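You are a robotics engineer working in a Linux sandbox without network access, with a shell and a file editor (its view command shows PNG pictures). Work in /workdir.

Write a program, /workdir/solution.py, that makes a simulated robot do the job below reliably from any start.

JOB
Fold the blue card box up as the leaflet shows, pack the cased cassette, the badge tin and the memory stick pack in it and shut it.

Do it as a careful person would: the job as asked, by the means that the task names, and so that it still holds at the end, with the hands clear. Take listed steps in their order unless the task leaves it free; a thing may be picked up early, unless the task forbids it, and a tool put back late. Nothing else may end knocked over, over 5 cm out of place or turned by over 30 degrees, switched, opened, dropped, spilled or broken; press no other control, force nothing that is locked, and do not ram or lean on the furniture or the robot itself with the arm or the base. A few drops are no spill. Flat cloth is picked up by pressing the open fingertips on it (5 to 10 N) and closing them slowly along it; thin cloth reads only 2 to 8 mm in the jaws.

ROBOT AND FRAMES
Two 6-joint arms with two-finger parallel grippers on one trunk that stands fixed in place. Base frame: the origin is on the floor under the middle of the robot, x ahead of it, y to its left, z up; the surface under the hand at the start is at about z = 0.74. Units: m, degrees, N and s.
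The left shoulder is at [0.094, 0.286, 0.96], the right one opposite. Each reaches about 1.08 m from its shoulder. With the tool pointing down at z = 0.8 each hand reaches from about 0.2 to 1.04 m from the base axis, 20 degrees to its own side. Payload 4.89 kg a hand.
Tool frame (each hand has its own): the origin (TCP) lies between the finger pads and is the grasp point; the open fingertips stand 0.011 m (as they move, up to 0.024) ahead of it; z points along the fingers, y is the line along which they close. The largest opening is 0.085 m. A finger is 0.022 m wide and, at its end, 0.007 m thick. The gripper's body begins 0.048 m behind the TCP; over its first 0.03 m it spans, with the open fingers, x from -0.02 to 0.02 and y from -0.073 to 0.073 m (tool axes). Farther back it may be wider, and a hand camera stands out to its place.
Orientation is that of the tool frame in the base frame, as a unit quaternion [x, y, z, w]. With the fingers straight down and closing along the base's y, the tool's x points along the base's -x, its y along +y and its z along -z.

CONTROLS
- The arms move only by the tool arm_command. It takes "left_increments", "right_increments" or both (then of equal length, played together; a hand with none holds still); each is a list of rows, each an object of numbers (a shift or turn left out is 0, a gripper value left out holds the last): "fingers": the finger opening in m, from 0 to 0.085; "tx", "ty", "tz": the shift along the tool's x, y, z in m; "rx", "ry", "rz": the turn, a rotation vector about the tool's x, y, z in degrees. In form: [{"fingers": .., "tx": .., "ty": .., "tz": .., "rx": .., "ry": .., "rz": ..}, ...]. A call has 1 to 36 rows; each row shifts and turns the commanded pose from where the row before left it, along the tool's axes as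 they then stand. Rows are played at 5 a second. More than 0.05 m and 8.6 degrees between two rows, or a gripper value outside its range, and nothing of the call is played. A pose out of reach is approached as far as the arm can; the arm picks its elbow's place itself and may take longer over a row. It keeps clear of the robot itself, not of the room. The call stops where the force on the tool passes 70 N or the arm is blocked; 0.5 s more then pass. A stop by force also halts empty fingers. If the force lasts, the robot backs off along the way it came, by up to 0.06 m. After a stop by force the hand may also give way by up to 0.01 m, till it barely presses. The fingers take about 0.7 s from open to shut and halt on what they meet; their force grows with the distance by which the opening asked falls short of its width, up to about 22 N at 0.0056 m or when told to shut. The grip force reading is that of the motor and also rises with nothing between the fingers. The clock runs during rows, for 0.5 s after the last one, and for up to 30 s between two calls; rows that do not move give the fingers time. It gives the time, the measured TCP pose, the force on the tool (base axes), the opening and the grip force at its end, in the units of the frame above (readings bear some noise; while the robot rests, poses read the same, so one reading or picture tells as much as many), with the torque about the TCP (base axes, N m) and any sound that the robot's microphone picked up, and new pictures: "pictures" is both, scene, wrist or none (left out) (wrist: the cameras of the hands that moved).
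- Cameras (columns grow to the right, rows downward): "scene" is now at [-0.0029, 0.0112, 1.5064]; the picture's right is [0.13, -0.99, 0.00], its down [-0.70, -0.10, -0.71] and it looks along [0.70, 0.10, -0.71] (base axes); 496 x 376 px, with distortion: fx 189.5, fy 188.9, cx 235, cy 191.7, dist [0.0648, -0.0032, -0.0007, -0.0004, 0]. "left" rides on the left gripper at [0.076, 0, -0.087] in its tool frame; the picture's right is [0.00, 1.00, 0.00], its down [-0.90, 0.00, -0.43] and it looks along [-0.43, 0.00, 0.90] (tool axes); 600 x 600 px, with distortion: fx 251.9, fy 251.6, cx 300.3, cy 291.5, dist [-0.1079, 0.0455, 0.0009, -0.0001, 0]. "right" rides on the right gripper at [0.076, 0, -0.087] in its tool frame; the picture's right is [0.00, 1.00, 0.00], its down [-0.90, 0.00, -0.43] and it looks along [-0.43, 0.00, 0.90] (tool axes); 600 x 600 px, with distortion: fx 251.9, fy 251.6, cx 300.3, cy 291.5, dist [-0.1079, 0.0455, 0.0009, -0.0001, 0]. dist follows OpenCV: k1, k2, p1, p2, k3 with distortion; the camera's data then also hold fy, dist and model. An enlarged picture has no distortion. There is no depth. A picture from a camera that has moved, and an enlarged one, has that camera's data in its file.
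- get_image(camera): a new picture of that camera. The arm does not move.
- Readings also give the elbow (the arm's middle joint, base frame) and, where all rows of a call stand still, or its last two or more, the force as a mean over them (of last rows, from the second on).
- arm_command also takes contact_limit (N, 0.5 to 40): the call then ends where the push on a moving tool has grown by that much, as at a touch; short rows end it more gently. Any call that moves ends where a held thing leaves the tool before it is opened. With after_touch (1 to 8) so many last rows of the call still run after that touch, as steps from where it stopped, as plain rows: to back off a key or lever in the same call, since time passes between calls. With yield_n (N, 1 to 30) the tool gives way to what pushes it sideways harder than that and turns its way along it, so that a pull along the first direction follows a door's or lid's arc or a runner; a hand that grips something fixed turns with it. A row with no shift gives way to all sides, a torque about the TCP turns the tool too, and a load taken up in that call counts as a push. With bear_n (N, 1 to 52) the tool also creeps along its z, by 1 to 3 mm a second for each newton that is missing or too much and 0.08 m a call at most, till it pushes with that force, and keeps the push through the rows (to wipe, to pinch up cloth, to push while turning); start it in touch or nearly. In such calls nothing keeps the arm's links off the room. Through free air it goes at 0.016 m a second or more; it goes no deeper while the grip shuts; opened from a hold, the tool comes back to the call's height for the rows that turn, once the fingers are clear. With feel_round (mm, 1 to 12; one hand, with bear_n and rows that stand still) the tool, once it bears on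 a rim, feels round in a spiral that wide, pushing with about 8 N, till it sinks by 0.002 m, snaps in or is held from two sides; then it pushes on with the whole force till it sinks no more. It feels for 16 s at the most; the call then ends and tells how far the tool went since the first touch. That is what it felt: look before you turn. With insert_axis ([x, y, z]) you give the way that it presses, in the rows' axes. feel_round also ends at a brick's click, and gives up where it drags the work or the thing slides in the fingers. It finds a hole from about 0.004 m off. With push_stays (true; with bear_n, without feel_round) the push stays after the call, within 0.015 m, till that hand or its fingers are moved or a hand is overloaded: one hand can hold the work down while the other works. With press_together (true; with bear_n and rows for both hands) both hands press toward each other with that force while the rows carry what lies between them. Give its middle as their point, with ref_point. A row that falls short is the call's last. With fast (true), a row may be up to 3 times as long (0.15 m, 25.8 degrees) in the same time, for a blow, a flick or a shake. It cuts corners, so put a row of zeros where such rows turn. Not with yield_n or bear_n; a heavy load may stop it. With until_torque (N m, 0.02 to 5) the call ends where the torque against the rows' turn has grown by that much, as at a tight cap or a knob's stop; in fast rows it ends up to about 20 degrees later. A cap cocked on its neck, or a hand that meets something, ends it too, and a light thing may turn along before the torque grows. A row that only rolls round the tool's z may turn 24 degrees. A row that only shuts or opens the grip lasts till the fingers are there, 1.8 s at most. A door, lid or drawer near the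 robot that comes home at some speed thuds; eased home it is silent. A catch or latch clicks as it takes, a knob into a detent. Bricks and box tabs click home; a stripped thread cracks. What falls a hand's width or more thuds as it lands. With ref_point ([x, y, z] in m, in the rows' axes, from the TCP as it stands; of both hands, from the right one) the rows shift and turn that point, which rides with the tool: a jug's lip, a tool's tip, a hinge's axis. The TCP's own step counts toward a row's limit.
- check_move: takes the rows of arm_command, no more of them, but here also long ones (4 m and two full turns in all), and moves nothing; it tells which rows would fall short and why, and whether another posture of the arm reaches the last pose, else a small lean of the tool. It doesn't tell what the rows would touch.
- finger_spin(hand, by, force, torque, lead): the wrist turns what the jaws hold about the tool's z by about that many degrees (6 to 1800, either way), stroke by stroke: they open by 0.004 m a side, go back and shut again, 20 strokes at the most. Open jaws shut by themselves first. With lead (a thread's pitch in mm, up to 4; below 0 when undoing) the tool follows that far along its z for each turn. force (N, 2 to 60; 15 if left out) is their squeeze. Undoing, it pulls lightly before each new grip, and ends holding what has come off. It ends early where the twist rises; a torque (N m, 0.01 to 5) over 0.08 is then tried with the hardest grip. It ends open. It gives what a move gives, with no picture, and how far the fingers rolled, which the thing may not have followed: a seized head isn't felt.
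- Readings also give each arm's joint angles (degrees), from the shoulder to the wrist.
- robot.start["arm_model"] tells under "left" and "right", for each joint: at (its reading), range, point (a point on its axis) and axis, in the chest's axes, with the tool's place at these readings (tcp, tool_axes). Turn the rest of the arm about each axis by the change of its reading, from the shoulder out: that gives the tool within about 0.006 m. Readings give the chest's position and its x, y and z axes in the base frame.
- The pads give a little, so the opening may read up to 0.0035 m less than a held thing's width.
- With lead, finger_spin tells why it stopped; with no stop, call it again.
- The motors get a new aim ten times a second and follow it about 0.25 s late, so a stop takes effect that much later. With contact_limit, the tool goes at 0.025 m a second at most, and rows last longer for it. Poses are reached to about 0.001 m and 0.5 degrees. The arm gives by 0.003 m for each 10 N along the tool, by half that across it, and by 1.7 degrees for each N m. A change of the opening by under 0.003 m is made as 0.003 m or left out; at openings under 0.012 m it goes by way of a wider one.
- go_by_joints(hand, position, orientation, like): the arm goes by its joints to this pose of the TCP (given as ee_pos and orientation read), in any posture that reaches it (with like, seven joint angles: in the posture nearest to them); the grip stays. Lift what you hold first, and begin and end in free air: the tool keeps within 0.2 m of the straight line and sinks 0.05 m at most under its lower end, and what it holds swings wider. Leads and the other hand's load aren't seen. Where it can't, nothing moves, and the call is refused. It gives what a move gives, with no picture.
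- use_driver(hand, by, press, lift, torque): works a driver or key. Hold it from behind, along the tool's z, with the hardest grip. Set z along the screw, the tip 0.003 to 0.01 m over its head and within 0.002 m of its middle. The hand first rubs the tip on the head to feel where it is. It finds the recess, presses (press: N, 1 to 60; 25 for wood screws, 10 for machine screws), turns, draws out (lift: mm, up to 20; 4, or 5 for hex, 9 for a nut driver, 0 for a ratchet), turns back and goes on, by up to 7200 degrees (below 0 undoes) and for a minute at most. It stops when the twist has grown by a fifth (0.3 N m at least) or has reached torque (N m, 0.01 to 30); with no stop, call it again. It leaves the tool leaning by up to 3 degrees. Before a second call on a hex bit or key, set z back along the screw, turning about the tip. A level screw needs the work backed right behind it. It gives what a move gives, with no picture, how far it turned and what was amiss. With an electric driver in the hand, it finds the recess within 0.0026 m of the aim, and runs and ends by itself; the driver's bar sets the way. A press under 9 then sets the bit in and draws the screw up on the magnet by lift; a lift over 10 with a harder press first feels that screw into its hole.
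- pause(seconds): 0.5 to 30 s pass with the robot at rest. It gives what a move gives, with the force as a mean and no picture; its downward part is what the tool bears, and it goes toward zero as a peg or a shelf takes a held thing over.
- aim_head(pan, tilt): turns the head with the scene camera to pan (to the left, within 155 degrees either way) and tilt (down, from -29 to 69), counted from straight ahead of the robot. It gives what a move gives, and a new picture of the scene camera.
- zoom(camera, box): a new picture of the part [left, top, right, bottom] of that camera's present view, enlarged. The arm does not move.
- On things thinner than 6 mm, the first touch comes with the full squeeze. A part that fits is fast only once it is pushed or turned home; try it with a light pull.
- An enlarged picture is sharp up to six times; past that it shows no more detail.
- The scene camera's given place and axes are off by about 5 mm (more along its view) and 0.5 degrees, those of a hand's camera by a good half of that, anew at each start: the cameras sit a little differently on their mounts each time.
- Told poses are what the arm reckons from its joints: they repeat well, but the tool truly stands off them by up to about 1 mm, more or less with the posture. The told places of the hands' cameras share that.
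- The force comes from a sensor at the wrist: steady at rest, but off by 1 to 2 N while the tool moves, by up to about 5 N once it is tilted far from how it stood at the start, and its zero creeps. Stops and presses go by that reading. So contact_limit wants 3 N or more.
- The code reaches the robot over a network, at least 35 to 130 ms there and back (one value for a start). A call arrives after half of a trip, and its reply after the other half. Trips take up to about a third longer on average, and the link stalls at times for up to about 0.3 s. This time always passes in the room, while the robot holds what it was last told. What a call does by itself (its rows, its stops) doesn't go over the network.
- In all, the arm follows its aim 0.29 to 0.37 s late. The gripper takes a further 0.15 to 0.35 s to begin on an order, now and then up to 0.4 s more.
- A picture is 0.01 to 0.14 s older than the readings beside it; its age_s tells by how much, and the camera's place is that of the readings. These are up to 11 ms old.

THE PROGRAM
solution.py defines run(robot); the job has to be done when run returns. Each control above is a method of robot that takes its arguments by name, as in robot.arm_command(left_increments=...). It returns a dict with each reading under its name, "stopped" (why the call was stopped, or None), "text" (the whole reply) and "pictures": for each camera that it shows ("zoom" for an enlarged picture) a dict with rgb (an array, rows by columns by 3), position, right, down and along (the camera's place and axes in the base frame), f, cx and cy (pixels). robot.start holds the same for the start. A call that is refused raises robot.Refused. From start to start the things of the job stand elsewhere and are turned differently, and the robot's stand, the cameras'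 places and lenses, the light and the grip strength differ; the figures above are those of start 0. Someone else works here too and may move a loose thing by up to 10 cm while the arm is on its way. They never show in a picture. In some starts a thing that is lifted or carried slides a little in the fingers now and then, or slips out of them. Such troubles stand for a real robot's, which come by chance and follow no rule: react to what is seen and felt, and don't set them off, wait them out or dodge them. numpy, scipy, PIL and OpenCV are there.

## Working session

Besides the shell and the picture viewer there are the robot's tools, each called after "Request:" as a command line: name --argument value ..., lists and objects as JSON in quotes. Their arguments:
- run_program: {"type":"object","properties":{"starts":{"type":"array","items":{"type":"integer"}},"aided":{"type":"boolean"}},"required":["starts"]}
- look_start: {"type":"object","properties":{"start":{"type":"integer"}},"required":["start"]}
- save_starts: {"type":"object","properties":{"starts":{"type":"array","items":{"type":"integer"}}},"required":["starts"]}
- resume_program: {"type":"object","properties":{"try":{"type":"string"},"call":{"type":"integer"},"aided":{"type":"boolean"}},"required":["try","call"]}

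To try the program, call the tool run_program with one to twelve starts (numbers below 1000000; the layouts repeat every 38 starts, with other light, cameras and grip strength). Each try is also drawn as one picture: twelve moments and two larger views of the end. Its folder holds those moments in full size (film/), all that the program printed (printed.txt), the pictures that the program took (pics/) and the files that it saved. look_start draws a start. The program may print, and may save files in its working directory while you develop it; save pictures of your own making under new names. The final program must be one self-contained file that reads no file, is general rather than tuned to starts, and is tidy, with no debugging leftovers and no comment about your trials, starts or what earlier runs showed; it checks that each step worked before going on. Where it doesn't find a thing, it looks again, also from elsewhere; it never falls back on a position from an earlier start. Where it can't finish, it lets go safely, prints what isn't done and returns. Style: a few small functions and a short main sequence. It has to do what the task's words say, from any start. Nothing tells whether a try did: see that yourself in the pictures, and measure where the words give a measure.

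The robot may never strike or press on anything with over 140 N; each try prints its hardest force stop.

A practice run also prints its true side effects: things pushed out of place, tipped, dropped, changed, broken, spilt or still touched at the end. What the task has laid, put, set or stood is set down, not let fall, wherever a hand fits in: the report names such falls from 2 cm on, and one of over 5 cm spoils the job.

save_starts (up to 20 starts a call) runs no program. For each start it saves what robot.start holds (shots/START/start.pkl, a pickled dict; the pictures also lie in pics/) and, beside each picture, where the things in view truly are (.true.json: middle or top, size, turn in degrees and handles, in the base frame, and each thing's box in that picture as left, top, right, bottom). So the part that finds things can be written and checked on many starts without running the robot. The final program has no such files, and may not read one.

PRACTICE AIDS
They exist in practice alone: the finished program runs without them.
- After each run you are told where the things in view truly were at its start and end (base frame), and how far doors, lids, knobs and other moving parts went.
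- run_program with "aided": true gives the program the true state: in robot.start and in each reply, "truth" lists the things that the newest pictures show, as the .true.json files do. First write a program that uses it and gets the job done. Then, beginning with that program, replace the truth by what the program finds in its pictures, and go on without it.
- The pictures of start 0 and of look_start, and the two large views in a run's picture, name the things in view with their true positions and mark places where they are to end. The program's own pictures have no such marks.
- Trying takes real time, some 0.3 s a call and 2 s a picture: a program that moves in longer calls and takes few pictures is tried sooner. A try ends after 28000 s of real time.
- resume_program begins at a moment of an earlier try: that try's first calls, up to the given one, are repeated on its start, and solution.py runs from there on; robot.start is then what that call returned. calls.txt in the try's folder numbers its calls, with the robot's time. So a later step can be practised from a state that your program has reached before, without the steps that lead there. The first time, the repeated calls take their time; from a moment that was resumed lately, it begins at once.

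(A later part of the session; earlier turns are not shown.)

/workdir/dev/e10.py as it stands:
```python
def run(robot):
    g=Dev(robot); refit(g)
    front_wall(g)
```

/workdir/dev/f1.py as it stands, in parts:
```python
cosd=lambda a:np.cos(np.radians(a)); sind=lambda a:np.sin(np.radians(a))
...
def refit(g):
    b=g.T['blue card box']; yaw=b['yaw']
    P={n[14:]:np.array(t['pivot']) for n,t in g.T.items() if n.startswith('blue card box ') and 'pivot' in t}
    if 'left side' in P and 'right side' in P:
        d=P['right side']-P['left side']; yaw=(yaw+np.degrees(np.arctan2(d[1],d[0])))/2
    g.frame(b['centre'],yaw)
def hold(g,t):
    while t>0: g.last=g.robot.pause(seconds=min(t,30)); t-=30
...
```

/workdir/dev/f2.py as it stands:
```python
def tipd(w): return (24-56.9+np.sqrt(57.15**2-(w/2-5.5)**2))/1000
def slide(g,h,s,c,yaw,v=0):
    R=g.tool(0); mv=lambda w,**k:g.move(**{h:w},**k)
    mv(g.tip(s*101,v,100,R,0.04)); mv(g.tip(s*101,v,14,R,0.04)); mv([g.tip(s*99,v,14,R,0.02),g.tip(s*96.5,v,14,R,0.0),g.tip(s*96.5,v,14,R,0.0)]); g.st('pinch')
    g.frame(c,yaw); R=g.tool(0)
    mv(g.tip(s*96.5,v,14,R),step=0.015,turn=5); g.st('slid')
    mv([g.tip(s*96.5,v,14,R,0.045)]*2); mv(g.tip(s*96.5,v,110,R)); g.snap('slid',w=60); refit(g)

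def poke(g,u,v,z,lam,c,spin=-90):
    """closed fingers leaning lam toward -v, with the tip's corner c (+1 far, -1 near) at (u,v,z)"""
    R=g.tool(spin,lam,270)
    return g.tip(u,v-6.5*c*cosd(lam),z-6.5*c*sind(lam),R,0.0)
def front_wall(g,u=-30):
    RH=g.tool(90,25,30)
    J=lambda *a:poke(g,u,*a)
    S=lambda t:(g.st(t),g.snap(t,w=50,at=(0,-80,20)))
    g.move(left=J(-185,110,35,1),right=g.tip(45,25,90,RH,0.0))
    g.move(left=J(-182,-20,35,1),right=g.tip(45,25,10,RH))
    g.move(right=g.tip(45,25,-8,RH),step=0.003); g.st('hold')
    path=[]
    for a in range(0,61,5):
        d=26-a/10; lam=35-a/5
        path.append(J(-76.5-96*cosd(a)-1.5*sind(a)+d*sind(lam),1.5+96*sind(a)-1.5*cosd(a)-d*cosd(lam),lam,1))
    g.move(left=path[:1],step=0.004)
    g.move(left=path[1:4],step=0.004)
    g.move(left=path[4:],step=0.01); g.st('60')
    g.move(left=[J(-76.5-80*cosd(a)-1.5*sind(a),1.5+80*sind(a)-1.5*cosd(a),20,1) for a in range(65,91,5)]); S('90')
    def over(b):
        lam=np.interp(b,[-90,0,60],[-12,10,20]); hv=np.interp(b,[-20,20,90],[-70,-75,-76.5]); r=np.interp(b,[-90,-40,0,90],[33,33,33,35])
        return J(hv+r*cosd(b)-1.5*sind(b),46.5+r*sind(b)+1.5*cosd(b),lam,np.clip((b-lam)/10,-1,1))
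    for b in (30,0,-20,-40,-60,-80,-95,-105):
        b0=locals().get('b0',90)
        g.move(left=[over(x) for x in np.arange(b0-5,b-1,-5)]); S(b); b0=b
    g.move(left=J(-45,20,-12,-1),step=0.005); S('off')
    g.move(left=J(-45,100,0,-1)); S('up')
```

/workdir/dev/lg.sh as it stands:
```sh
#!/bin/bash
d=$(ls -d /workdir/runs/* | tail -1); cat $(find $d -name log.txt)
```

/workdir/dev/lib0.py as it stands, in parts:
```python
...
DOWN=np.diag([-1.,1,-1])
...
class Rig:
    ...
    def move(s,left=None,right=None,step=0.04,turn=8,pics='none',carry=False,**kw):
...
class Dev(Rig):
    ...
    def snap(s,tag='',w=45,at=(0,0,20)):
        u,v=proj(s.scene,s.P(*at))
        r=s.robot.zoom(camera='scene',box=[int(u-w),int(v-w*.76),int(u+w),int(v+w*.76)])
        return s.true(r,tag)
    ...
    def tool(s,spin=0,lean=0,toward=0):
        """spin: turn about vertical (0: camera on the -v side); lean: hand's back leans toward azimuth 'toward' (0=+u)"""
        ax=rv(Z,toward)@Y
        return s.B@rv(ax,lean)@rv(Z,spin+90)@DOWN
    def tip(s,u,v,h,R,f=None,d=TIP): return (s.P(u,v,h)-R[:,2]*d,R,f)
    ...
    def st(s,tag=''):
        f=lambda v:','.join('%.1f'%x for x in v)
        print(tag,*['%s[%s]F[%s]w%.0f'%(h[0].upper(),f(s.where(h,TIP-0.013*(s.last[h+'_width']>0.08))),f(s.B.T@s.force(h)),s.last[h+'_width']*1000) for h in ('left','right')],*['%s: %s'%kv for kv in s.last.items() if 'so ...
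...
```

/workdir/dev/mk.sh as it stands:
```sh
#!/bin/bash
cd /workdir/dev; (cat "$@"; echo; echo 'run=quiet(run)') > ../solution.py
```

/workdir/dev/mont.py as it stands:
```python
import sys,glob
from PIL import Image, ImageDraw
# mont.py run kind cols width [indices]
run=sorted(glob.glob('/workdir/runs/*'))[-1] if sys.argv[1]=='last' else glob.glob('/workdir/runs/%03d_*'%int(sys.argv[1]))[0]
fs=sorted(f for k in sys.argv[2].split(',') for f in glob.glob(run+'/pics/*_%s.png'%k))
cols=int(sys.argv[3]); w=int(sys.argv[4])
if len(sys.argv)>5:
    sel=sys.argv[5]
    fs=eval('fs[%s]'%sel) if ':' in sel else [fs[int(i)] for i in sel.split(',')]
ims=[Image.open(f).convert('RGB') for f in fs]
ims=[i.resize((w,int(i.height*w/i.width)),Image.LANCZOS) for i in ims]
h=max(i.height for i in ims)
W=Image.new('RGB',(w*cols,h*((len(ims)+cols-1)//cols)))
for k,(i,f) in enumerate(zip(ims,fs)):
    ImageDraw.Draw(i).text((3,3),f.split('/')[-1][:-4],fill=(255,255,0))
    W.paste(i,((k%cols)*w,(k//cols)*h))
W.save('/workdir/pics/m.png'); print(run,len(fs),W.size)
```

Request:
resume_program --try "018_start17" --call 79 --aided true

```text
start 17: the program ran to its end; ended at 212 s after 29 calls; force stops 0; side effects: set box is still touched; picture: runs/019_start17/film.png
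truly, at the start (base frame, m): blue card box middle [0.678, -0.099, 0.741], turned -88.0 degrees; cased cassette middle [0.809, 0.136, 0.775], turned 17.0 degrees; blue card box inside top [0.68, -0.099, 0.743], turned -88.0 degrees; badge tin middle [0.535, 0.109, 0.749], turned 157.0 degrees; memory stick pack middle [0.674, 0.143, 0.748], turned -160.0 degrees; blue card box right front ear middle [0.579, -0.221, 0.741], turned to -0.0 degrees (shut 90.0, open 0.0); cover nut middle [0.704, 0.44, 0.855], turned -90.0 degrees; tape echo mix knob middle [0.65, 0.356, 0.778], turned to 135.0 degrees (shut 0.0, open 270.0); blue card box wall top middle [0.553, -0.103, 0.741], turned to -0.0 degrees (shut 90.0, open 0.0); blue card box front wall middle [0.579, -0.102, 0.741], turned to -0.0 degrees (shut 90.0, open 0.0); blue card box inner wall middle [0.527, -0.103, 0.741], turned to 0.0 degrees (shut 90.0, open 0.0); head cover middle [0.704, 0.44, 0.827], turned -90.0 degrees; blue card box right side middle [0.681, -0.218, 0.741], turned to 0.0 degrees (shut 90.0, open 0.0); tape echo repeat knob middle [0.65, 0.398, 0.778], turned to 135.0 degrees (shut 0.0, open 270.0); tape echo time knob middle [0.65, 0.44, 0.778], turned to 135.0 degrees (shut 0.0, open 270.0); blue card box left front ear middle [0.573, 0.017, 0.741], turned to -0.0 degrees (shut 90.0, open 0.0)
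truly, at the end (base frame, m): blue card box middle [0.6, -0.114, 0.741], turned -87.0 degrees; cased cassette middle [0.809, 0.136, 0.775], turned 17.0 degrees; blue card box inside top [0.602, -0.114, 0.743], turned -87.0 degrees; badge tin middle [0.535, 0.109, 0.749], turned 157.0 degrees; memory stick pack middle [0.674, 0.143, 0.748], turned -160.0 degrees; blue card box right back ear middle [0.68, -0.183, 0.765], turned to 83.7 degrees (shut 90.0, open 0.0); blue card box right side middle [0.606, -0.212, 0.764], turned to 86.3 degrees (shut 90.0, open 0.0); blue card box inner wall middle [0.515, -0.119, 0.798], turned to 32.2 degrees (shut 90.0, open 0.0); blue card box back wall middle [0.7, -0.109, 0.741], turned to 0.2 degrees (shut 90.0, open 0.0); blue card box right front ear middle [0.531, -0.188, 0.766], turned to 88.7 degrees (shut 90.0, open 0.0); blue card box left front ear middle [0.523, -0.049, 0.766], turned to 88.7 degrees (shut 90.0, open 0.0); blue card box wall top middle [0.497, -0.12, 0.78], turned to 56.1 degrees (shut 90.0, open 0.0); blue card box front wall middle [0.51, -0.119, 0.759], turned to 51.7 degrees (shut 90.0, open 0.0); blue card box left side middle [0.595, -0.017, 0.764], turned to 86.7 degrees (shut 90.0, open 0.0); blue card box left back ear middle [0.67, -0.038, 0.765], turned to 89.7 degrees (shut 90.0, open 0.0); blue card box lid middle [0.793, -0.103, 0.742], turned to -0.1 degrees (shut 90.0, open 0.0)
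truly, parts that move: blue card box right front ear turns from 90 (shut) to 0 (open) degrees: -0 at the start, -21.8 to 152.7 on the way, 88.7 at the end; tape echo mix knob turns from 0 (shut) to 270 (open) degrees: 135 at the start, 135 to 135 on the way, 135 at the end; blue card box wall top turns from 90 (shut) to 0 (open) degrees: -0 at the start, -0 to 98.4 on the way, 56.1 at the end; blue card box front wall turns from 90 (shut) to 0 (open) degrees: -0 at the start, -0 to 90.8 on the way, 51.7 at the end; blue card box inner wall turns from 90 (shut) to 0 (open) degrees: 0 at the start, 0 to 61.1 on the way, 32.2 at the end; blue card box right side turns from 90 (shut) to 0 (open) degrees: 0 at the start, 0 to 143.8 on the way, 86.3 at the end; tape echo repeat knob turns from 0 (shut) to 270 (open) degrees: 135 at the start, 135 to 135 on the way, 135 at the end; tape echo time knob turns from 0 (shut) to 270 (open) degrees: 135 at the start, 135 to 135 on the way, 135 at the end
```

```bash
cd /workdir; dev/lg.sh | cut -c1-170;  python3 dev/mont.py last zoom 4 380 -8:
```

```text
 | ([0.605, -0.116, 0.741], -90.0, 0) lbe=89 lfe=89 ls=86 rbe=85 rfe=89 rs=85
hold L[-31.5,-188.6,-22.7]F[-0.7,0.2,0.3]w0 R[44.5,24.8,6.2]F[-0.2,-10.4,34.9]w0
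60 L[-31.1,-125.0,63.3]F[0.1,-2.4,-2.4]w0 R[44.4,26.5,6.3]F[-1.2,-6.6,34.4]w0
90 L[-30.5,-85.2,79.8]F[0.6,-2.2,0.4]w0 R[44.4,26.6,6.3]F[-1.1,-6.3,33.8]w0
90 | ([0.608, -0.115, 0.741], -91.0, 0) fw=82 iw=6 lbe=89 lfe=89 ls=86 rbe=83 rfe=89 rs=85 wt=7
30 L[-30.3,-54.0,66.5]F[-0.9,-1.6,6.9]w0 R[44.5,26.7,6.3]F[-0.7,-5.6,34.0]w0
30 | ([0.608, -0.115, 0.741], -91.0, 0) fw=90 iw=12 lbe=89 lfe=90 ls=86 rbe=83 rfe=91 rs=85 wt=38
0 L[-30.0,-34.7,51.2]F[0.5,-3.2,4.7]w0 R[44.6,26.9,6.3]F[-0.9,-5.8,33.6]w0
0 | ([0.608, -0.115, 0.741], -91.0, 0) fw=90 iw=12 lbe=89 lfe=94 ls=87 rbe=83 rfe=96 rs=87 wt=74
-20 L[-30.2,-32.7,40.2]F[0.2,-1.4,5.5]w0 R[44.6,26.9,6.3]F[-1.0,-5.2,33.5]w0
-20 | ([0.608, -0.115, 0.741], -91.0, 0) fw=90 iw=13 lbe=89 lfe=94 ls=89 rbe=83 rfe=95 rs=89 wt=90
-40 L[-30.0,-36.3,29.9]F[0.7,2.7,6.3]w0 R[44.6,27.0,6.3]F[-1.1,-5.4,33.7]w0
-40 | ([0.608, -0.115, 0.741], -91.0, 0) fw=90 iw=23 lbe=89 lfe=93 ls=90 rbe=83 rfe=93 rs=90 wt=98
-60 L[-30.2,-42.9,21.8]F[0.4,5.9,5.8]w0 R[44.6,27.0,6.3]F[-1.0,-5.5,33.8]w0
-60 | ([0.608, -0.115, 0.741], -91.0, 0) fw=90 iw=47 lbe=89 lfe=91 ls=90 rbe=83 rfe=91 rs=90 wt=98
-80 L[-30.0,-49.4,19.1]F[2.5,18.4,7.7]w0 R[44.3,26.5,6.3]F[-1.0,-7.7,34.6]w0
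-80 | ([0.607, -0.115, 0.741], -90.0, 0) fw=88 iw=60 lbe=89 lfe=89 ls=90 rbe=83 rfe=89 rs=90 wt=97
-95 L[-28.7,-55.0,18.7]F[5.4,25.2,7.3]w0 R[42.0,23.9,6.4]F[-6.5,-13.8,35.8]w0
-95 | ([0.603, -0.114, 0.741], -88.0, 0) fw=88 iw=60 lbe=89 lfe=89 ls=90 rbe=83 rfe=89 rs=90 wt=97
-105 L[-27.9,-59.2,19.1]F[9.0,29.0,4.4]w0 R[41.1,22.7,6.4]F[-9.6,-17.3,36.7]w0
-105 | ([0.599, -0.113, 0.741], -87.0, 0) fw=88 iw=61 lbe=89 lfe=89 ls=90 rbe=83 rfe=89 rs=90 wt=97
off L[-30.6,-39.7,19.3]F[0.6,0.3,2.2]w0 R[41.6,23.1,6.5]F[-8.5,-14.3,35.2]w0
off | ([0.6, -0.114, 0.741], -87.0, 0) fw=86 iw=46 lbe=89 lfe=89 ls=89 rbe=83 rfe=89 rs=89 wt=86
up L[-30.3,-39.8,100.9]F[-0.1,0.1,-0.2]w0 R[41.7,23.9,6.4]F[-7.5,-12.3,34.2]w0
up | ([0.6, -0.114, 0.741], -87.0, 0) fw=51 iw=32 lbe=89 lfe=88 ls=86 rbe=83 rfe=88 rs=86 wt=56
/workdir/runs/019_start17 8 (1520, 574)
```

```bash
cd /workdir/dev; python3 - <<'EOF'
s=open('f2.py').read()
s=s[:s.index('def front_wall')]+'''
def front_wall(g,u=0):
    RH=g.tool(90,22,60)
    J=lambda *a:poke(g,u,*a)
    S=lambda t:(g.st(t),g.snap(t,w=50,at=(0,-80,20)))
    g.move(left=J(-185,110,35,1),right=g.tip(0,55,90,RH,0.0))
    g.move(left=J(-182,-20,35,1),right=g.tip(0,55,10,RH))
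    g.move(right=g.tip(0,55,-8,RH),step=0.003); g.st('hold')
    path=[]
    for a in range(0,61,5):
        d=26-a/10; lam=35-a/5
        path.append(J(-76.5-96*cosd(a)-1.5*sind(a)+d*sind(lam),1.5+96*sind(a)-1.5*cosd(a)-d*cosd(lam),lam,1))
    g.move(left=path[:4],step=0.004)
    g.move(left=path[4:]+[J(-76.5-80*cosd(a)-1.5*sind(a),1.5+80*sind(a)-1.5*cosd(a),20,1) for a in range(65,91,5)],step=0.01)
    def over(b):
        lam=np.interp(b,[-90,0,60],[-12,10,20]); hv=np.interp(b,[-20,20,90],[-70,-75,-76.5]); r=np.interp(b,[-90,-40,0,90],[38,38,33,35])
        return J(hv+r*cosd(b)-1.5*sind(b),46.5+r*sind(b)+1.5*cosd(b),lam,np.clip((b-lam)/10,-1,1))
    g.move(left=[over(x) for x in np.arange(85,-61,-5)]); S(-60)
    g.move(right=g.tip(0,55,-15,RH),step=0.003); g.st('hold')
    for v,z in ((-55,9),(-60,11),(-64,13),(-68,15),(-72,17),(-76,18),(-80,18),(-84,18)):
        g.move(left=J(v,z,-10,-1),step=0.002); S(v)
        if g.last['stopped']: break
    g.move(left=J(-45,20,-12,-1),step=0.005); S('off')
    g.move(left=J(-45,100,0,-1)); S('up')
'''
open('f2.py','w').write(s)
EOF
./mk.sh lib0.py f1.py f2.py e10.py
```

```text
(no output)
```

Request:
resume_program --try "018_start17" --call 79 --aided true

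```text
start 17: the program ran to its end; ended at 217 s after 29 calls; force stops 0; side effects: set box is still touched; picture: runs/020_start17/film.png
truly, at the start (base frame, m): blue card box middle [0.678, -0.099, 0.741], turned -88.0 degrees; cased cassette middle [0.809, 0.136, 0.775], turned 17.0 degrees; blue card box inside top [0.68, -0.099, 0.743], turned -88.0 degrees; badge tin middle [0.535, 0.109, 0.749], turned 157.0 degrees; memory stick pack middle [0.674, 0.143, 0.748], turned -160.0 degrees; blue card box right front ear middle [0.579, -0.221, 0.741], turned to -0.0 degrees (shut 90.0, open 0.0); cover nut middle [0.704, 0.44, 0.855], turned -90.0 degrees; tape echo mix knob middle [0.65, 0.356, 0.778], turned to 135.0 degrees (shut 0.0, open 270.0); blue card box wall top middle [0.553, -0.103, 0.741], turned to -0.0 degrees (shut 90.0, open 0.0); blue card box front wall middle [0.579, -0.102, 0.741], turned to -0.0 degrees (shut 90.0, open 0.0); blue card box inner wall middle [0.527, -0.103, 0.741], turned to 0.0 degrees (shut 90.0, open 0.0); head cover middle [0.704, 0.44, 0.827], turned -90.0 degrees; blue card box right side middle [0.681, -0.218, 0.741], turned to 0.0 degrees (shut 90.0, open 0.0); tape echo repeat knob middle [0.65, 0.398, 0.778], turned to 135.0 degrees (shut 0.0, open 270.0); tape echo time knob middle [0.65, 0.44, 0.778], turned to 135.0 degrees (shut 0.0, open 270.0); blue card box left front ear middle [0.573, 0.017, 0.741], turned to -0.0 degrees (shut 90.0, open 0.0)
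truly, at the end (base frame, m): blue card box middle [0.601, -0.115, 0.741], turned -90.0 degrees; cased cassette middle [0.809, 0.136, 0.775], turned 17.0 degrees; blue card box inside top [0.603, -0.115, 0.743], turned -90.0 degrees; badge tin middle [0.535, 0.109, 0.749], turned 157.0 degrees; memory stick pack middle [0.674, 0.143, 0.748], turned -160.0 degrees; blue card box back wall middle [0.7, -0.114, 0.742], turned to 0.5 degrees (shut 90.0, open 0.0); blue card box right back ear middle [0.677, -0.187, 0.765], turned to 85.3 degrees (shut 90.0, open 0.0); blue card box left back ear middle [0.674, -0.042, 0.765], turned to 89.7 degrees (shut 90.0, open 0.0); blue card box inner wall middle [0.517, -0.116, 0.796], turned to 36.7 degrees (shut 90.0, open 0.0); blue card box wall top middle [0.498, -0.116, 0.78], turned to 56.5 degrees (shut 90.0, open 0.0); blue card box right side middle [0.602, -0.213, 0.764], turned to 86.0 degrees (shut 90.0, open 0.0); blue card box front wall middle [0.511, -0.116, 0.759], turned to 51.6 degrees (shut 90.0, open 0.0); blue card box left side middle [0.6, -0.017, 0.764], turned to 86.7 degrees (shut 90.0, open 0.0); blue card box left front ear middle [0.527, -0.046, 0.766], turned to 88.6 degrees (shut 90.0, open 0.0); blue card box right front ear middle [0.528, -0.185, 0.766], turned to 88.4 degrees (shut 90.0, open 0.0); blue card box lid middle [0.794, -0.114, 0.742], turned to -0.5 degrees (shut 90.0, open 0.0)
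truly, parts that move: blue card box right front ear turns from 90 (shut) to 0 (open) degrees: -0 at the start, -0 to 92.3 on the way, 88.4 at the end; tape echo mix knob turns from 0 (shut) to 270 (open) degrees: 135 at the start, 135 to 135 on the way, 135 at the end; blue card box wall top turns from 90 (shut) to 0 (open) degrees: -0 at the start, -0 to 98.4 on the way, 56.5 at the end; blue card box front wall turns from 90 (shut) to 0 (open) degrees: -0 at the start, -0 to 90.5 on the way, 51.6 at the end; blue card box inner wall turns from 90 (shut) to 0 (open) degrees: 0 at the start, 0 to 66.8 on the way, 36.7 at the end; blue card box right side turns from 90 (shut) to 0 (open) degrees: 0 at the start, 0 to 90.6 on the way, 86 at the end; tape echo repeat knob turns from 0 (shut) to 270 (open) degrees: 135 at the start, 135 to 135 on the way, 135 at the end; tape echo time knob turns from 0 (shut) to 270 (open) degrees: 135 at the start, 135 to 135 on the way, 135 at the end
```

```bash
cd /workdir; dev/lg.sh | cut -c1-170;  python3 dev/mont.py last zoom 4 380 -8:
```

```text
 | ([0.605, -0.116, 0.741], -90.0, 0) lbe=89 lfe=89 ls=86 rbe=85 rfe=89 rs=85
hold L[-0.6,-188.9,-22.1]F[-0.9,0.1,0.3]w0 R[-0.7,55.8,4.6]F[0.6,-8.1,29.7]w0
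-60 L[-0.3,-42.2,17.8]F[0.9,5.1,5.4]w0 R[-0.8,57.6,4.4]F[0.6,-4.6,28.5]w0
-60 | ([0.607, -0.116, 0.741], -90.0, 0) fw=90 iw=47 lbe=89 lfe=92 ls=90 rbe=85 rfe=92 rs=90 wt=98
hold L[-0.3,-42.6,17.7]F[0.8,5.1,4.7]w0 R[-0.8,57.6,4.1]F[0.7,-8.0,45.4]w0
-55 L[-0.1,-43.6,16.7]F[-0.8,3.4,5.9]w0 R[-0.8,57.6,4.1]F[1.0,-7.7,45.3]w0
-55 | ([0.607, -0.116, 0.741], -90.0, 0) fw=90 iw=51 lbe=89 lfe=89 ls=90 rbe=85 rfe=89 rs=90 wt=98
-60 L[-0.5,-47.5,15.9]F[1.3,9.2,-0.5]w0 R[-0.8,57.6,4.1]F[0.6,-8.1,45.8]w0
-60 | ([0.607, -0.116, 0.741], -90.0, 0) fw=88 iw=60 lbe=89 lfe=89 ls=90 rbe=85 rfe=89 rs=90 wt=97
-64 L[-1.1,-48.2,17.4]F[2.4,16.5,-2.1]w0 R[-0.8,57.6,4.2]F[0.7,-8.5,46.3]w0
-64 | ([0.607, -0.116, 0.741], -90.0, 0) fw=88 iw=60 lbe=89 lfe=89 ls=90 rbe=85 rfe=89 rs=90 wt=97
-68 L[-1.5,-49.8,20.0]F[0.4,23.8,-2.7]w0 R[-0.9,57.3,4.2]F[0.7,-9.4,46.6]w0
-68 | ([0.607, -0.116, 0.741], -90.0, 0) fw=88 iw=61 lbe=89 lfe=89 ls=90 rbe=85 rfe=89 rs=90 wt=96
-72 L[-1.5,-51.4,21.6]F[1.2,29.5,-5.0]w0 R[-0.9,55.9,4.3]F[0.4,-12.4,47.5]w0
-72 | ([0.606, -0.116, 0.741], -90.0, 0) fw=88 iw=62 lbe=89 lfe=89 ls=90 rbe=85 rfe=89 rs=90 wt=96
-76 L[-1.8,-54.5,23.1]F[2.4,33.3,-4.0]w0 R[-1.1,54.2,4.2]F[0.0,-17.3,48.6]w0
-76 | ([0.604, -0.115, 0.741], -90.0, 0) fw=88 iw=64 lbe=89 lfe=89 ls=90 rbe=85 rfe=89 rs=90 wt=94
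-80 L[-1.4,-55.7,23.3]F[0.9,38.6,-3.7]w0 R[-1.3,53.0,4.1]F[0.1,-20.4,49.2]w0
-80 | ([0.602, -0.115, 0.741], -90.0, 0) fw=88 iw=65 lbe=89 lfe=89 ls=90 rbe=85 rfe=89 rs=90 wt=94
-84 L[-2.1,-58.8,23.0]F[3.1,43.5,-4.7]w0 R[-1.9,51.0,3.8]F[-0.3,-25.8,50.6]w0
-84 | ([0.599, -0.115, 0.741], -90.0, 0) fw=88 iw=66 lbe=89 lfe=89 ls=90 rbe=85 rfe=89 rs=90 wt=93
off L[-0.9,-49.5,24.3]F[0.3,0.3,2.0]w0 R[-1.9,51.5,3.8]F[-0.6,-22.1,48.0]w0
off | ([0.6, -0.115, 0.741], -90.0, 0) fw=86 iw=51 lbe=89 lfe=89 ls=90 rbe=85 rfe=89 rs=90 wt=86
up L[-1.1,-55.4,103.7]F[0.6,-0.7,-0.1]w0 R[-1.6,52.9,3.9]F[-1.0,-18.8,47.1]w0
up | ([0.601, -0.115, 0.741], -90.0, 0) fw=51 iw=36 lbe=89 lfe=88 ls=86 rbe=85 rfe=88 rs=86 wt=56
/workdir/runs/020_start17 8 (1520, 574)
```

```bash
cd /workdir/dev; python3 - <<'EOF'
s=open('f2.py').read()
s=s[:s.index('def front_wall')]+'''
def ramp(hinge,L,a,lam,d):
    return (hinge-L*cosd(a)-1.5*sind(a)+d*sind(lam),1.5+L*sind(a)-1.5*cosd(a)-d*cosd(lam),lam,1)
def face(hinge,r,a,lam):
    return (hinge-r*cosd(a)-1.5*sind(a),1.5+r*sind(a)-1.5*cosd(a),lam,1)
def precrease(g,u=-50):
    RH=g.tool(90,28,60)
    J=lambda *a:poke(g,u,*a)
    S=lambda t:(g.st(t),g.snap(t,w=50,at=(0,-80,20)))
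    g.move(left=J(-185,110,35,1),right=g.tip(10,-88,90,RH,0.0))
    g.move(left=J(-182,-15,35,1),right=g.tip(10,-88,10,RH))
    g.move(right=g.tip(10,-88,-10,RH),step=0.003); g.st('hold')
    g.move(left=[J(*ramp(-128.3,44.5,a,35-a/2,20-a/6)) for a in range(0,61,10)],step=0.004); S(60)
    g.move(left=[J(*ramp(-128.3,44.5,a,5,10)) for a in (70,80)]+[J(*face(-128.3,34,a,5)) for a in (90,100,110,120)],step=0.004); S(120)
    g.move(left=[J(*face(-128.3,32,a,10)) for a in (130,140,150,160)],step=0.004); hold(g,6); S(160)
    g.move(left=[J(*face(-128.3,32,a,10)) for a in (140,120,100,80)]+[J(-150,40,20,1)],step=0.01); S('rest')
    g.move(right=g.tip(10,-88,90,RH),step=0.02)
def front_up(g,u=0):
    RH=g.tool(90,22,60)
    J=lambda *a:poke(g,u,*a)
    S=lambda t:(g.st(t),g.snap(t,w=50,at=(0,-80,20)))
    g.move(left=J(-150,40,35,1),right=g.tip(20,55,90,RH,0.0))
    g.move(left=J(-140,-13,35,1),right=g.tip(20,55,10,RH))
    g.move(right=g.tip(20,55,-10,RH),step=0.003); g.st('hold')
    g.move(left=[J(*ramp(-76.5,52,a,35-a/5,18)) for a in range(0,61,10)],step=0.004); S(60)
    g.move(left=[J(*face(-76.5,35,a,20)) for a in (70,80,90,93)],step=0.004); hold(g,5); S(90)
    g.move(left=[J(*face(-76.5,35,a,20)) for a in (80,65,50,40)]+[J(-130,30,20,1),J(-130,110,0,1)],step=0.01); S('rest')
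def jaws(g,u,v,z,w):
    """vertical open jaws, the near pad at v"""
    return g.tip(u,v+w/2,z,g.tool(-90),w/1000,tipd(w))
def tuck(g,u=-15):
    S=lambda t:(g.st(t),g.snap(t,w=50,at=(0,-80,20)))
    J=lambda *a:jaws(g,u,*a)
    g.move(left=J(-120,100,75)); g.move(left=J(-120,32,75),step=0.02); 
    g.move(left=J(-77.5,32,60),step=0.005); S('upright')
    g.move(left=[J(-77.5,z,w) for z,w in ((32,55),(30,51),(27,48),(23,45),(19,42),(15,39),(12,36),(10,33))],step=0.002); S('33')
    for w in (27,21,15):
        g.move(left=[J(-77.5,8,w)]*2,step=0.002); S(w)
    g.move(left=[J(-77.5,8,10)[:2]+(0.0,)]*4,step=0.002); S('shut')
    g.move(left=[J(-85,8,30)]*3); S('open')
'''
open('f2.py','w').write(s)
EOF
cat > e12.py <<'EOF'
def run(robot):
    g=Dev(robot); refit(g)
    g.move(left=([0.6,0.25,0.95],DOWN))
    slide(g,'right',1,(0.574,-0.115),-90)
    precrease(g); refit(g); front_up(g); refit(g); tuck(g)
EOF
./mk.sh lib0.py f1.py f2.py e12.py
```

```text
(no output)
```

Request:
resume_program --try "018_start17" --call 79 --aided true

```text
start 17: the program ran to its end; ended at 264 s after 48 calls; force stops 0; side effects: set box is still touched; set box front is still touched; set box inner is still touched; picture: runs/021_start17/film.png
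truly, at the start (base frame, m): blue card box middle [0.678, -0.099, 0.741], turned -88.0 degrees; cased cassette middle [0.809, 0.136, 0.775], turned 17.0 degrees; blue card box inside top [0.68, -0.099, 0.743], turned -88.0 degrees; badge tin middle [0.535, 0.109, 0.749], turned 157.0 degrees; memory stick pack middle [0.674, 0.143, 0.748], turned -160.0 degrees; blue card box right front ear middle [0.579, -0.221, 0.741], turned to -0.0 degrees (shut 90.0, open 0.0); cover nut middle [0.704, 0.44, 0.855], turned -90.0 degrees; tape echo mix knob middle [0.65, 0.356, 0.778], turned to 135.0 degrees (shut 0.0, open 270.0); blue card box wall top middle [0.553, -0.103, 0.741], turned to -0.0 degrees (shut 90.0, open 0.0); blue card box front wall middle [0.579, -0.102, 0.741], turned to -0.0 degrees (shut 90.0, open 0.0); blue card box inner wall middle [0.527, -0.103, 0.741], turned to 0.0 degrees (shut 90.0, open 0.0); head cover middle [0.704, 0.44, 0.827], turned -90.0 degrees; blue card box right side middle [0.681, -0.218, 0.741], turned to 0.0 degrees (shut 90.0, open 0.0); tape echo repeat knob middle [0.65, 0.398, 0.778], turned to 135.0 degrees (shut 0.0, open 270.0); tape echo time knob middle [0.65, 0.44, 0.778], turned to 135.0 degrees (shut 0.0, open 270.0); blue card box left front ear middle [0.573, 0.017, 0.741], turned to -0.0 degrees (shut 90.0, open 0.0)
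truly, at the end (base frame, m): blue card box middle [0.579, -0.116, 0.741], turned -91.0 degrees; cased cassette middle [0.809, 0.136, 0.775], turned 17.0 degrees; blue card box inside top [0.581, -0.116, 0.743], turned -91.0 degrees; badge tin middle [0.535, 0.109, 0.749], turned 157.0 degrees; memory stick pack middle [0.674, 0.143, 0.748], turned -160.0 degrees; blue card box wall top middle [0.494, -0.114, 0.786], turned to 80.8 degrees (shut 90.0, open 0.0); blue card box front wall middle [0.496, -0.114, 0.763], turned to 74.1 degrees (shut 90.0, open 0.0); blue card box inner wall middle [0.517, -0.115, 0.796], turned to 1.7 degrees (shut 90.0, open 0.0); blue card box back wall middle [0.678, -0.118, 0.741], turned to 0.3 degrees (shut 90.0, open 0.0); blue card box right back ear middle [0.653, -0.19, 0.766], turned to 85.3 degrees (shut 90.0, open 0.0); blue card box left front ear middle [0.507, -0.045, 0.766], turned to 89.6 degrees (shut 90.0, open 0.0); blue card box right front ear middle [0.504, -0.184, 0.766], turned to 89.1 degrees (shut 90.0, open 0.0); blue card box left back ear middle [0.654, -0.045, 0.765], turned to 89.6 degrees (shut 90.0, open 0.0); blue card box right side middle [0.577, -0.214, 0.764], turned to 86.0 degrees (shut 90.0, open 0.0); blue card box left side middle [0.581, -0.018, 0.764], turned to 86.7 degrees (shut 90.0, open 0.0); blue card box lid middle [0.772, -0.119, 0.742], turned to -0.2 degrees (shut 90.0, open 0.0)
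truly, parts that move: blue card box right front ear turns from 90 (shut) to 0 (open) degrees: -0 at the start, -0 to 94.7 on the way, 89.1 at the end; tape echo mix knob turns from 0 (shut) to 270 (open) degrees: 135 at the start, 135 to 135 on the way, 135 at the end; blue card box wall top turns from 90 (shut) to 0 (open) degrees: -0 at the start, -0 to 126.2 on the way, 80.8 at the end; blue card box front wall turns from 90 (shut) to 0 (open) degrees: -0 at the start, -0 to 88.9 on the way, 74.1 at the end; blue card box inner wall turns from 90 (shut) to 0 (open) degrees: 0 at the start, -0.1 to 13.3 on the way, 1.7 at the end; blue card box right side turns from 90 (shut) to 0 (open) degrees: 0 at the start, 0 to 89.9 on the way, 86 at the end; tape echo repeat knob turns from 0 (shut) to 270 (open) degrees: 135 at the start, 135 to 135 on the way, 135 at the end; tape echo time knob turns from 0 (shut) to 270 (open) degrees: 135 at the start, 135 to 135 on the way, 135 at the end
```

```bash
cd /workdir; dev/lg.sh | cut -c1-170;  python3 dev/mont.py last zoom 5 300 -14:
```

```text
 | ([0.605, -0.116, 0.741], -90.0, 0) lbe=89 lfe=89 ls=86 rbe=85 rfe=89 rs=85
pinch L[-365.3,-5.1,186.4]F[0.6,0.2,-0.4]w0 R[96.1,0.5,13.9]F[0.3,-0.3,-0.1]w3
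slid L[-364.4,26.9,186.4]F[0.6,-0.0,-0.5]w0 R[96.3,0.5,13.9]F[-0.4,0.1,0.4]w3
slid | ([0.574, -0.115, 0.742], -90.0, 0) lbe=89 lfe=89 ls=86 rbe=85 rfe=89 rs=86
hold L[-51.3,-188.7,-17.1]F[-0.5,0.0,0.0]w0 R[9.7,-87.9,4.9]F[0.1,-9.9,43.4]w0
60 L[-51.3,-160.2,29.9]F[-0.0,-3.4,-2.4]w0 R[9.7,-86.5,5.0]F[0.2,-7.3,44.0]w0
60 | ([0.576, -0.116, 0.742], -91.0, 1) iw=13 lbe=89 lfe=89 ls=86 rbe=85 rfe=89 rs=86 wt=44
120 L[-50.8,-121.4,33.7]F[0.9,-3.5,2.6]w0 R[9.7,-86.4,5.0]F[-0.4,-6.9,43.7]w0
120 | ([0.576, -0.116, 0.742], -91.0, 1) iw=11 lbe=89 lfe=89 ls=86 rbe=85 rfe=89 rs=86 wt=93
160 L[-51.0,-107.5,18.4]F[-0.6,-4.4,10.8]w0 R[9.7,-86.1,4.9]F[-0.2,-5.5,42.6]w0
160 | ([0.577, -0.116, 0.742], -91.0, 1) iw=6 lbe=89 lfe=89 ls=86 rbe=85 rfe=89 rs=86 wt=126
rest L[-51.3,-157.2,37.2]F[-0.5,-0.5,0.9]w0 R[9.7,-86.1,5.0]F[-0.4,-6.6,43.5]w0
rest | ([0.577, -0.116, 0.742], -91.0, 1) iw=1 lbe=89 lfe=89 ls=86 rbe=85 rfe=89 rs=86 wt=73
hold L[-1.7,-147.3,-16.0]F[-0.3,-0.3,0.2]w0 R[19.9,56.2,4.4]F[2.3,-9.7,33.2]w0
60 L[-1.4,-106.4,27.2]F[0.6,-4.9,-0.5]w0 R[19.8,57.4,4.4]F[1.6,-6.0,34.1]w0
60 | ([0.578, -0.116, 0.741], -91.0, 0) fw=60 iw=1 lbe=89 lfe=89 ls=86 rbe=85 rfe=89 rs=85 wt=73
90 L[-1.8,-85.2,34.8]F[0.4,-3.3,-0.7]w0 R[19.6,57.8,4.4]F[1.1,-4.6,33.7]w0
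90 | ([0.579, -0.116, 0.741], -91.0, 0) fw=88 iw=1 lbe=89 lfe=93 ls=86 rbe=85 rfe=94 rs=85 wt=70
rest L[-0.8,-136.9,110.5]F[-0.1,-0.2,-0.4]w0 R[19.5,57.9,4.4]F[0.8,-4.3,34.2]w0
rest | ([0.579, -0.116, 0.741], -91.0, 0) fw=49 iw=1 lbe=89 lfe=89 ls=86 rbe=85 rfe=89 rs=85 wt=70
upright L[-15.7,-48.8,26.4]F[0.9,-3.5,0.1]w61 R[19.3,56.1,4.3]F[0.8,-3.5,32.9]w0
upright | ([0.579, -0.116, 0.741], -91.0, 0) fw=88 iw=1 lbe=89 lfe=92 ls=86 rbe=85 rfe=93 rs=86 wt=69
33 L[-15.8,-60.9,17.5]F[-2.3,-2.7,17.6]w45 R[19.3,56.2,4.3]F[0.9,-3.1,32.9]w0
33 | ([0.579, -0.116, 0.741], -91.0, 0) fw=88 lbe=89 lfe=90 ls=86 rbe=85 rfe=91 rs=86 wt=65
27 L[-15.7,-63.7,15.2]F[-3.1,-2.7,17.6]w46 R[19.3,56.2,4.3]F[0.9,-3.2,32.8]w0
27 | ([0.579, -0.116, 0.741], -91.0, 0) fw=84 lbe=89 lfe=89 ls=86 rbe=85 rfe=89 rs=86 wt=71
21 L[-15.9,-68.3,14.3]F[-2.7,-3.9,16.4]w46 R[19.3,56.2,4.3]F[0.8,-3.1,32.9]w0
21 | ([0.579, -0.116, 0.741], -91.0, 0) fw=78 lbe=89 lfe=89 ls=86 rbe=85 rfe=89 rs=86 wt=77
15 L[-15.4,-71.0,13.7]F[-2.6,-4.2,14.1]w46 R[19.3,56.2,4.3]F[0.7,-2.8,32.6]w0
15 | ([0.579, -0.116, 0.741], -91.0, 0) fw=74 iw=1 lbe=89 lfe=89 ls=86 rbe=85 rfe=89 rs=86 wt=80
shut L[-15.7,-73.4,13.1]F[-3.1,-4.5,11.6]w46 R[19.3,56.3,4.3]F[0.7,-2.8,33.1]w0
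shut | ([0.579, -0.116, 0.741], -91.0, 0) fw=71 iw=1 lbe=89 lfe=89 ls=86 rbe=85 rfe=89 rs=86 wt=83
open L[-15.5,-71.5,13.4]F[-2.4,-5.8,14.2]w46 R[19.3,56.3,4.3]F[0.9,-2.7,32.9]w0
open | ([0.579, -0.116, 0.741], -91.0, 0) fw=74 iw=1 lbe=89 lfe=89 ls=86 rbe=85 rfe=89 rs=86 wt=80
/workdir/runs/021_start17 14 (1500, 678)
```

View /workdir/pics/m.png

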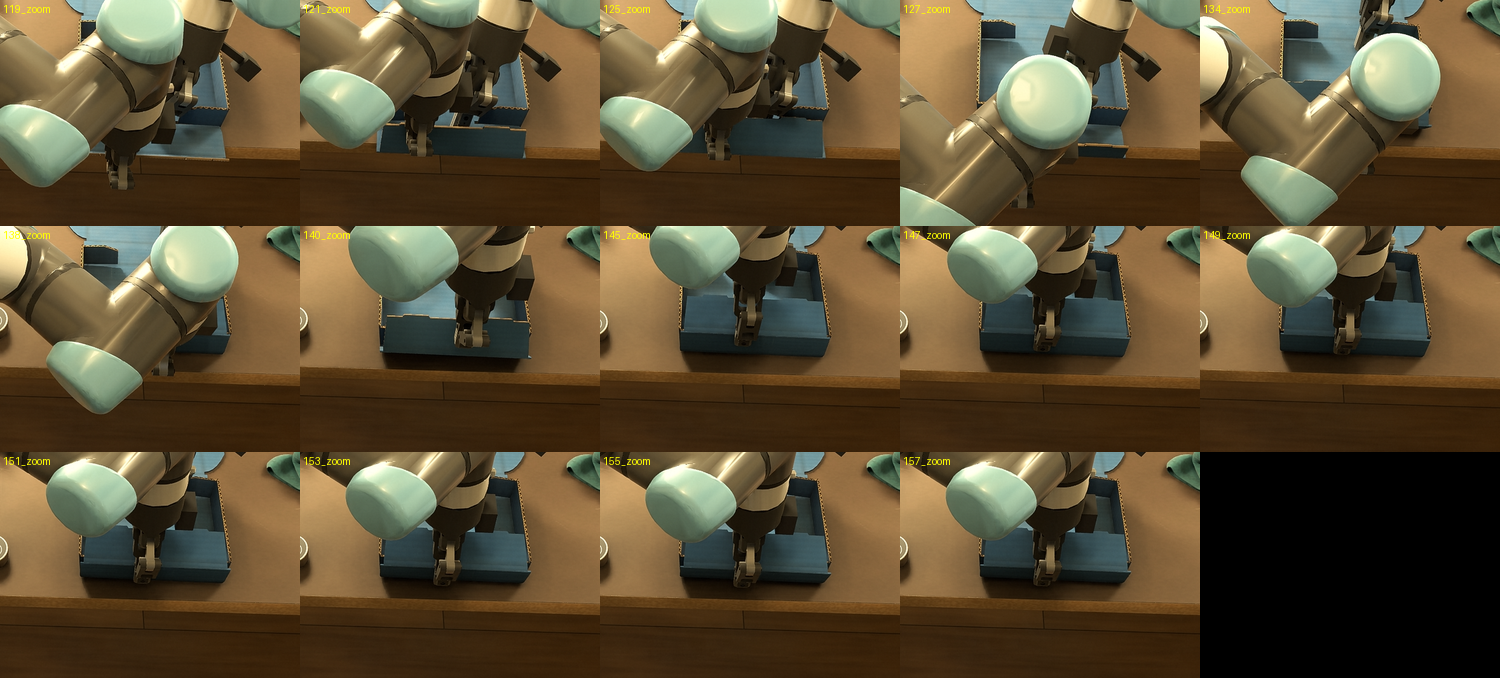

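```bash
cd /workdir/dev; python3 - <<'EOF'
s=open('f2.py').read()
a=s.index('def precrease'); b=s.index('def front_up'); c=s.index('def jaws')
s=s[:a]+'''def precrease(g,u=-40):
    RH=g.tool(180)
    J=lambda *a:poke(g,u,*a)
    S=lambda t:(g.st(t),g.snap(t,w=50,at=(0,-80,20)))
    g.move(left=J(-195,110,35,1),right=g.tip(40,-116,90,RH,0.0))
    g.move(left=J(-195,-35,35,1),right=g.tip(40,-116,10,RH))
    g.move(left=J(-158,-35,35,1),right=g.tip(40,-116,-8,RH),step=0.004); g.st('hold')
    g.move(left=[J(*ramp(-128.3,46,a,35-a/4,26-a/5)) for a in range(0,61,10)],step=0.004); S(60)
    g.move(left=[J(*face(-128.3,33,a,20)) for a in (70,80,90,100)],step=0.004); hold(g,3); S(100)
    g.move(left=[J(*face(-128.3,33,a,20)) for a in (80,60,40)],step=0.01); S('back')
    RH=g.tool(90,22,60)
    g.move(right=[g.tip(40,-116,70,g.tool(180)),g.tip(10,-20,70,RH),g.tip(10,-20,10,RH)]); g.move(right=g.tip(10,-20,-8,RH),step=0.003)
    g.move(left=[J(*face(-128.3,r,a,15)) for a,r in ((50,36),(60,38),(70,38),(80,37),(90,35),(100,33),(110,32),(120,31),(130,30),(140,30),(150,30),(160,30))],step=0.004); hold(g,6); S(160)
    g.move(left=[J(*face(-128.3,32,a,15)) for a in (140,120,100,80)]+[J(-150,40,20,1)],step=0.01); S('rest')
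    g.move(right=g.tip(10,-20,90,RH),step=0.02)
'''+s[b:c]+'''def jaws(g,u,v,z,w,lam=0):
    """open jaws, the near pad's tip at (v,z)"""
    return g.tip(u,v+w/2*cosd(lam),z+w/2*sind(lam),g.tool(-90,lam,270),w/1000,tipd(w))
def tuck(g,u=-15):
    S=lambda t:(g.st(t),g.snap(t,w=50,at=(0,-80,20)))
    J=lambda *a:jaws(g,u,*a)
    g.move(left=J(-125,90,80,25)); g.move(left=J(-120,25,80,25),step=0.02); g.move(left=J(-100,25,80,25),step=0.005)
    g.move(left=J(-77.5,36,70,25),step=0.005); S('upright')
    g.move(left=[J(-77.5,38,55,25),J(-77.5,38,44,25)],step=0.003); S('ready')
    def at(b):
        lam=np.interp(b,[-75,-20],[0,25]); hv,hz=np.interp(b,[-90,-50],[-70.5,-75]),np.interp(b,[-90,-50],[49,52.5])
        v,z=hv+37*cosd(b)-1.5*sind(b),hz+37*sind(b)+1.5*cosd(b); w=(v+77.5)/cosd(lam)
        return J(-77.5,z-w*sind(lam),w,lam)
    b0=0
    for b in (-20,-40,-60,-70,-80):
        g.move(left=[at(x) for x in np.arange(b0,b-1,-5)]+[at(b)]*2,step=0.003,turn=3); S(b); b0=b
    g.move(left=[at(-90)[:2]+(0.0,)]*4,step=0.002); S('shut')
    g.move(left=[J(-85,12,30)]*3); S('open')
'''
open('f2.py','w').write(s)
EOF
cat > e12.py <<'EOF'
def run(robot):
    g=Dev(robot); refit(g)
    precrease(g); refit(g)
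    slide(g,'right',1,(0.574,-0.115),-90)
    front_up(g); refit(g); tuck(g)
EOF
./mk.sh lib0.py f1.py f2.py e12.py
```

```text
(no output)
```

Request:
resume_program --try "018_start17" --call 79 --aided true

```text
start 17: the program ran to its end; ended at 283 s after 57 calls; force stops 0; side effects: set box is still touched; picture: runs/022_start17/film.png
truly, at the start (base frame, m): blue card box middle [0.678, -0.099, 0.741], turned -88.0 degrees; cased cassette middle [0.809, 0.136, 0.775], turned 17.0 degrees; blue card box inside top [0.68, -0.099, 0.743], turned -88.0 degrees; badge tin middle [0.535, 0.109, 0.749], turned 157.0 degrees; memory stick pack middle [0.674, 0.143, 0.748], turned -160.0 degrees; blue card box right front ear middle [0.579, -0.221, 0.741], turned to -0.0 degrees (shut 90.0, open 0.0); cover nut middle [0.704, 0.44, 0.855], turned -90.0 degrees; tape echo mix knob middle [0.65, 0.356, 0.778], turned to 135.0 degrees (shut 0.0, open 270.0); blue card box wall top middle [0.553, -0.103, 0.741], turned to -0.0 degrees (shut 90.0, open 0.0); blue card box front wall middle [0.579, -0.102, 0.741], turned to -0.0 degrees (shut 90.0, open 0.0); blue card box inner wall middle [0.527, -0.103, 0.741], turned to 0.0 degrees (shut 90.0, open 0.0); head cover middle [0.704, 0.44, 0.827], turned -90.0 degrees; blue card box right side middle [0.681, -0.218, 0.741], turned to 0.0 degrees (shut 90.0, open 0.0); tape echo repeat knob middle [0.65, 0.398, 0.778], turned to 135.0 degrees (shut 0.0, open 270.0); tape echo time knob middle [0.65, 0.44, 0.778], turned to 135.0 degrees (shut 0.0, open 270.0); blue card box left front ear middle [0.573, 0.017, 0.741], turned to -0.0 degrees (shut 90.0, open 0.0)
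truly, at the end (base frame, m): blue card box middle [0.588, -0.115, 0.741], turned -90.0 degrees; cased cassette middle [0.809, 0.136, 0.775], turned 17.0 degrees; blue card box inside top [0.59, -0.115, 0.743], turned -90.0 degrees; badge tin middle [0.535, 0.109, 0.749], turned 157.0 degrees; memory stick pack middle [0.674, 0.143, 0.748], turned -160.0 degrees; blue card box front wall middle [0.489, -0.115, 0.742], turned to -0.0 degrees (shut 90.0, open 0.0); blue card box right back ear middle [0.664, -0.187, 0.766], turned to 85.2 degrees (shut 90.0, open 0.0); blue card box left front ear middle [0.515, -0.045, 0.766], turned to 89.4 degrees (shut 90.0, open 0.0); blue card box back wall middle [0.688, -0.115, 0.741], turned to 0.2 degrees (shut 90.0, open 0.0); blue card box wall top middle [0.463, -0.115, 0.741], turned to -1.5 degrees (shut 90.0, open 0.0); blue card box right front ear middle [0.515, -0.184, 0.766], turned to 88.9 degrees (shut 90.0, open 0.0); blue card box inner wall middle [0.438, -0.115, 0.739], turned to -5.4 degrees (shut 90.0, open 0.0); blue card box right side middle [0.589, -0.213, 0.764], turned to 85.9 degrees (shut 90.0, open 0.0); blue card box left back ear middle [0.662, -0.042, 0.765], turned to 89.6 degrees (shut 90.0, open 0.0); blue card box left side middle [0.589, -0.017, 0.764], turned to 86.5 degrees (shut 90.0, open 0.0); blue card box lid middle [0.782, -0.115, 0.742], turned to -0.1 degrees (shut 90.0, open 0.0)
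truly, parts that move: blue card box right front ear turns from 90 (shut) to 0 (open) degrees: -0 at the start, -0 to 89.1 on the way, 88.9 at the end; tape echo mix knob turns from 0 (shut) to 270 (open) degrees: 135 at the start, 135 to 135 on the way, 135 at the end; blue card box wall top turns from 90 (shut) to 0 (open) degrees: -0 at the start, -8.2 to 7 on the way, -1.5 at the end; blue card box front wall turns from 90 (shut) to 0 (open) degrees: -0 at the start, -6.8 to 0.3 on the way, -0 at the end; blue card box inner wall turns from 90 (shut) to 0 (open) degrees: 0 at the start, -19.4 to 81.5 on the way, -5.4 at the end; blue card box right side turns from 90 (shut) to 0 (open) degrees: 0 at the start, 0 to 90 on the way, 85.9 at the end; tape echo repeat knob turns from 0 (shut) to 270 (open) degrees: 135 at the start, 135 to 135 on the way, 135 at the end; tape echo time knob turns from 0 (shut) to 270 (open) degrees: 135 at the start, 135 to 135 on the way, 135 at the end
```

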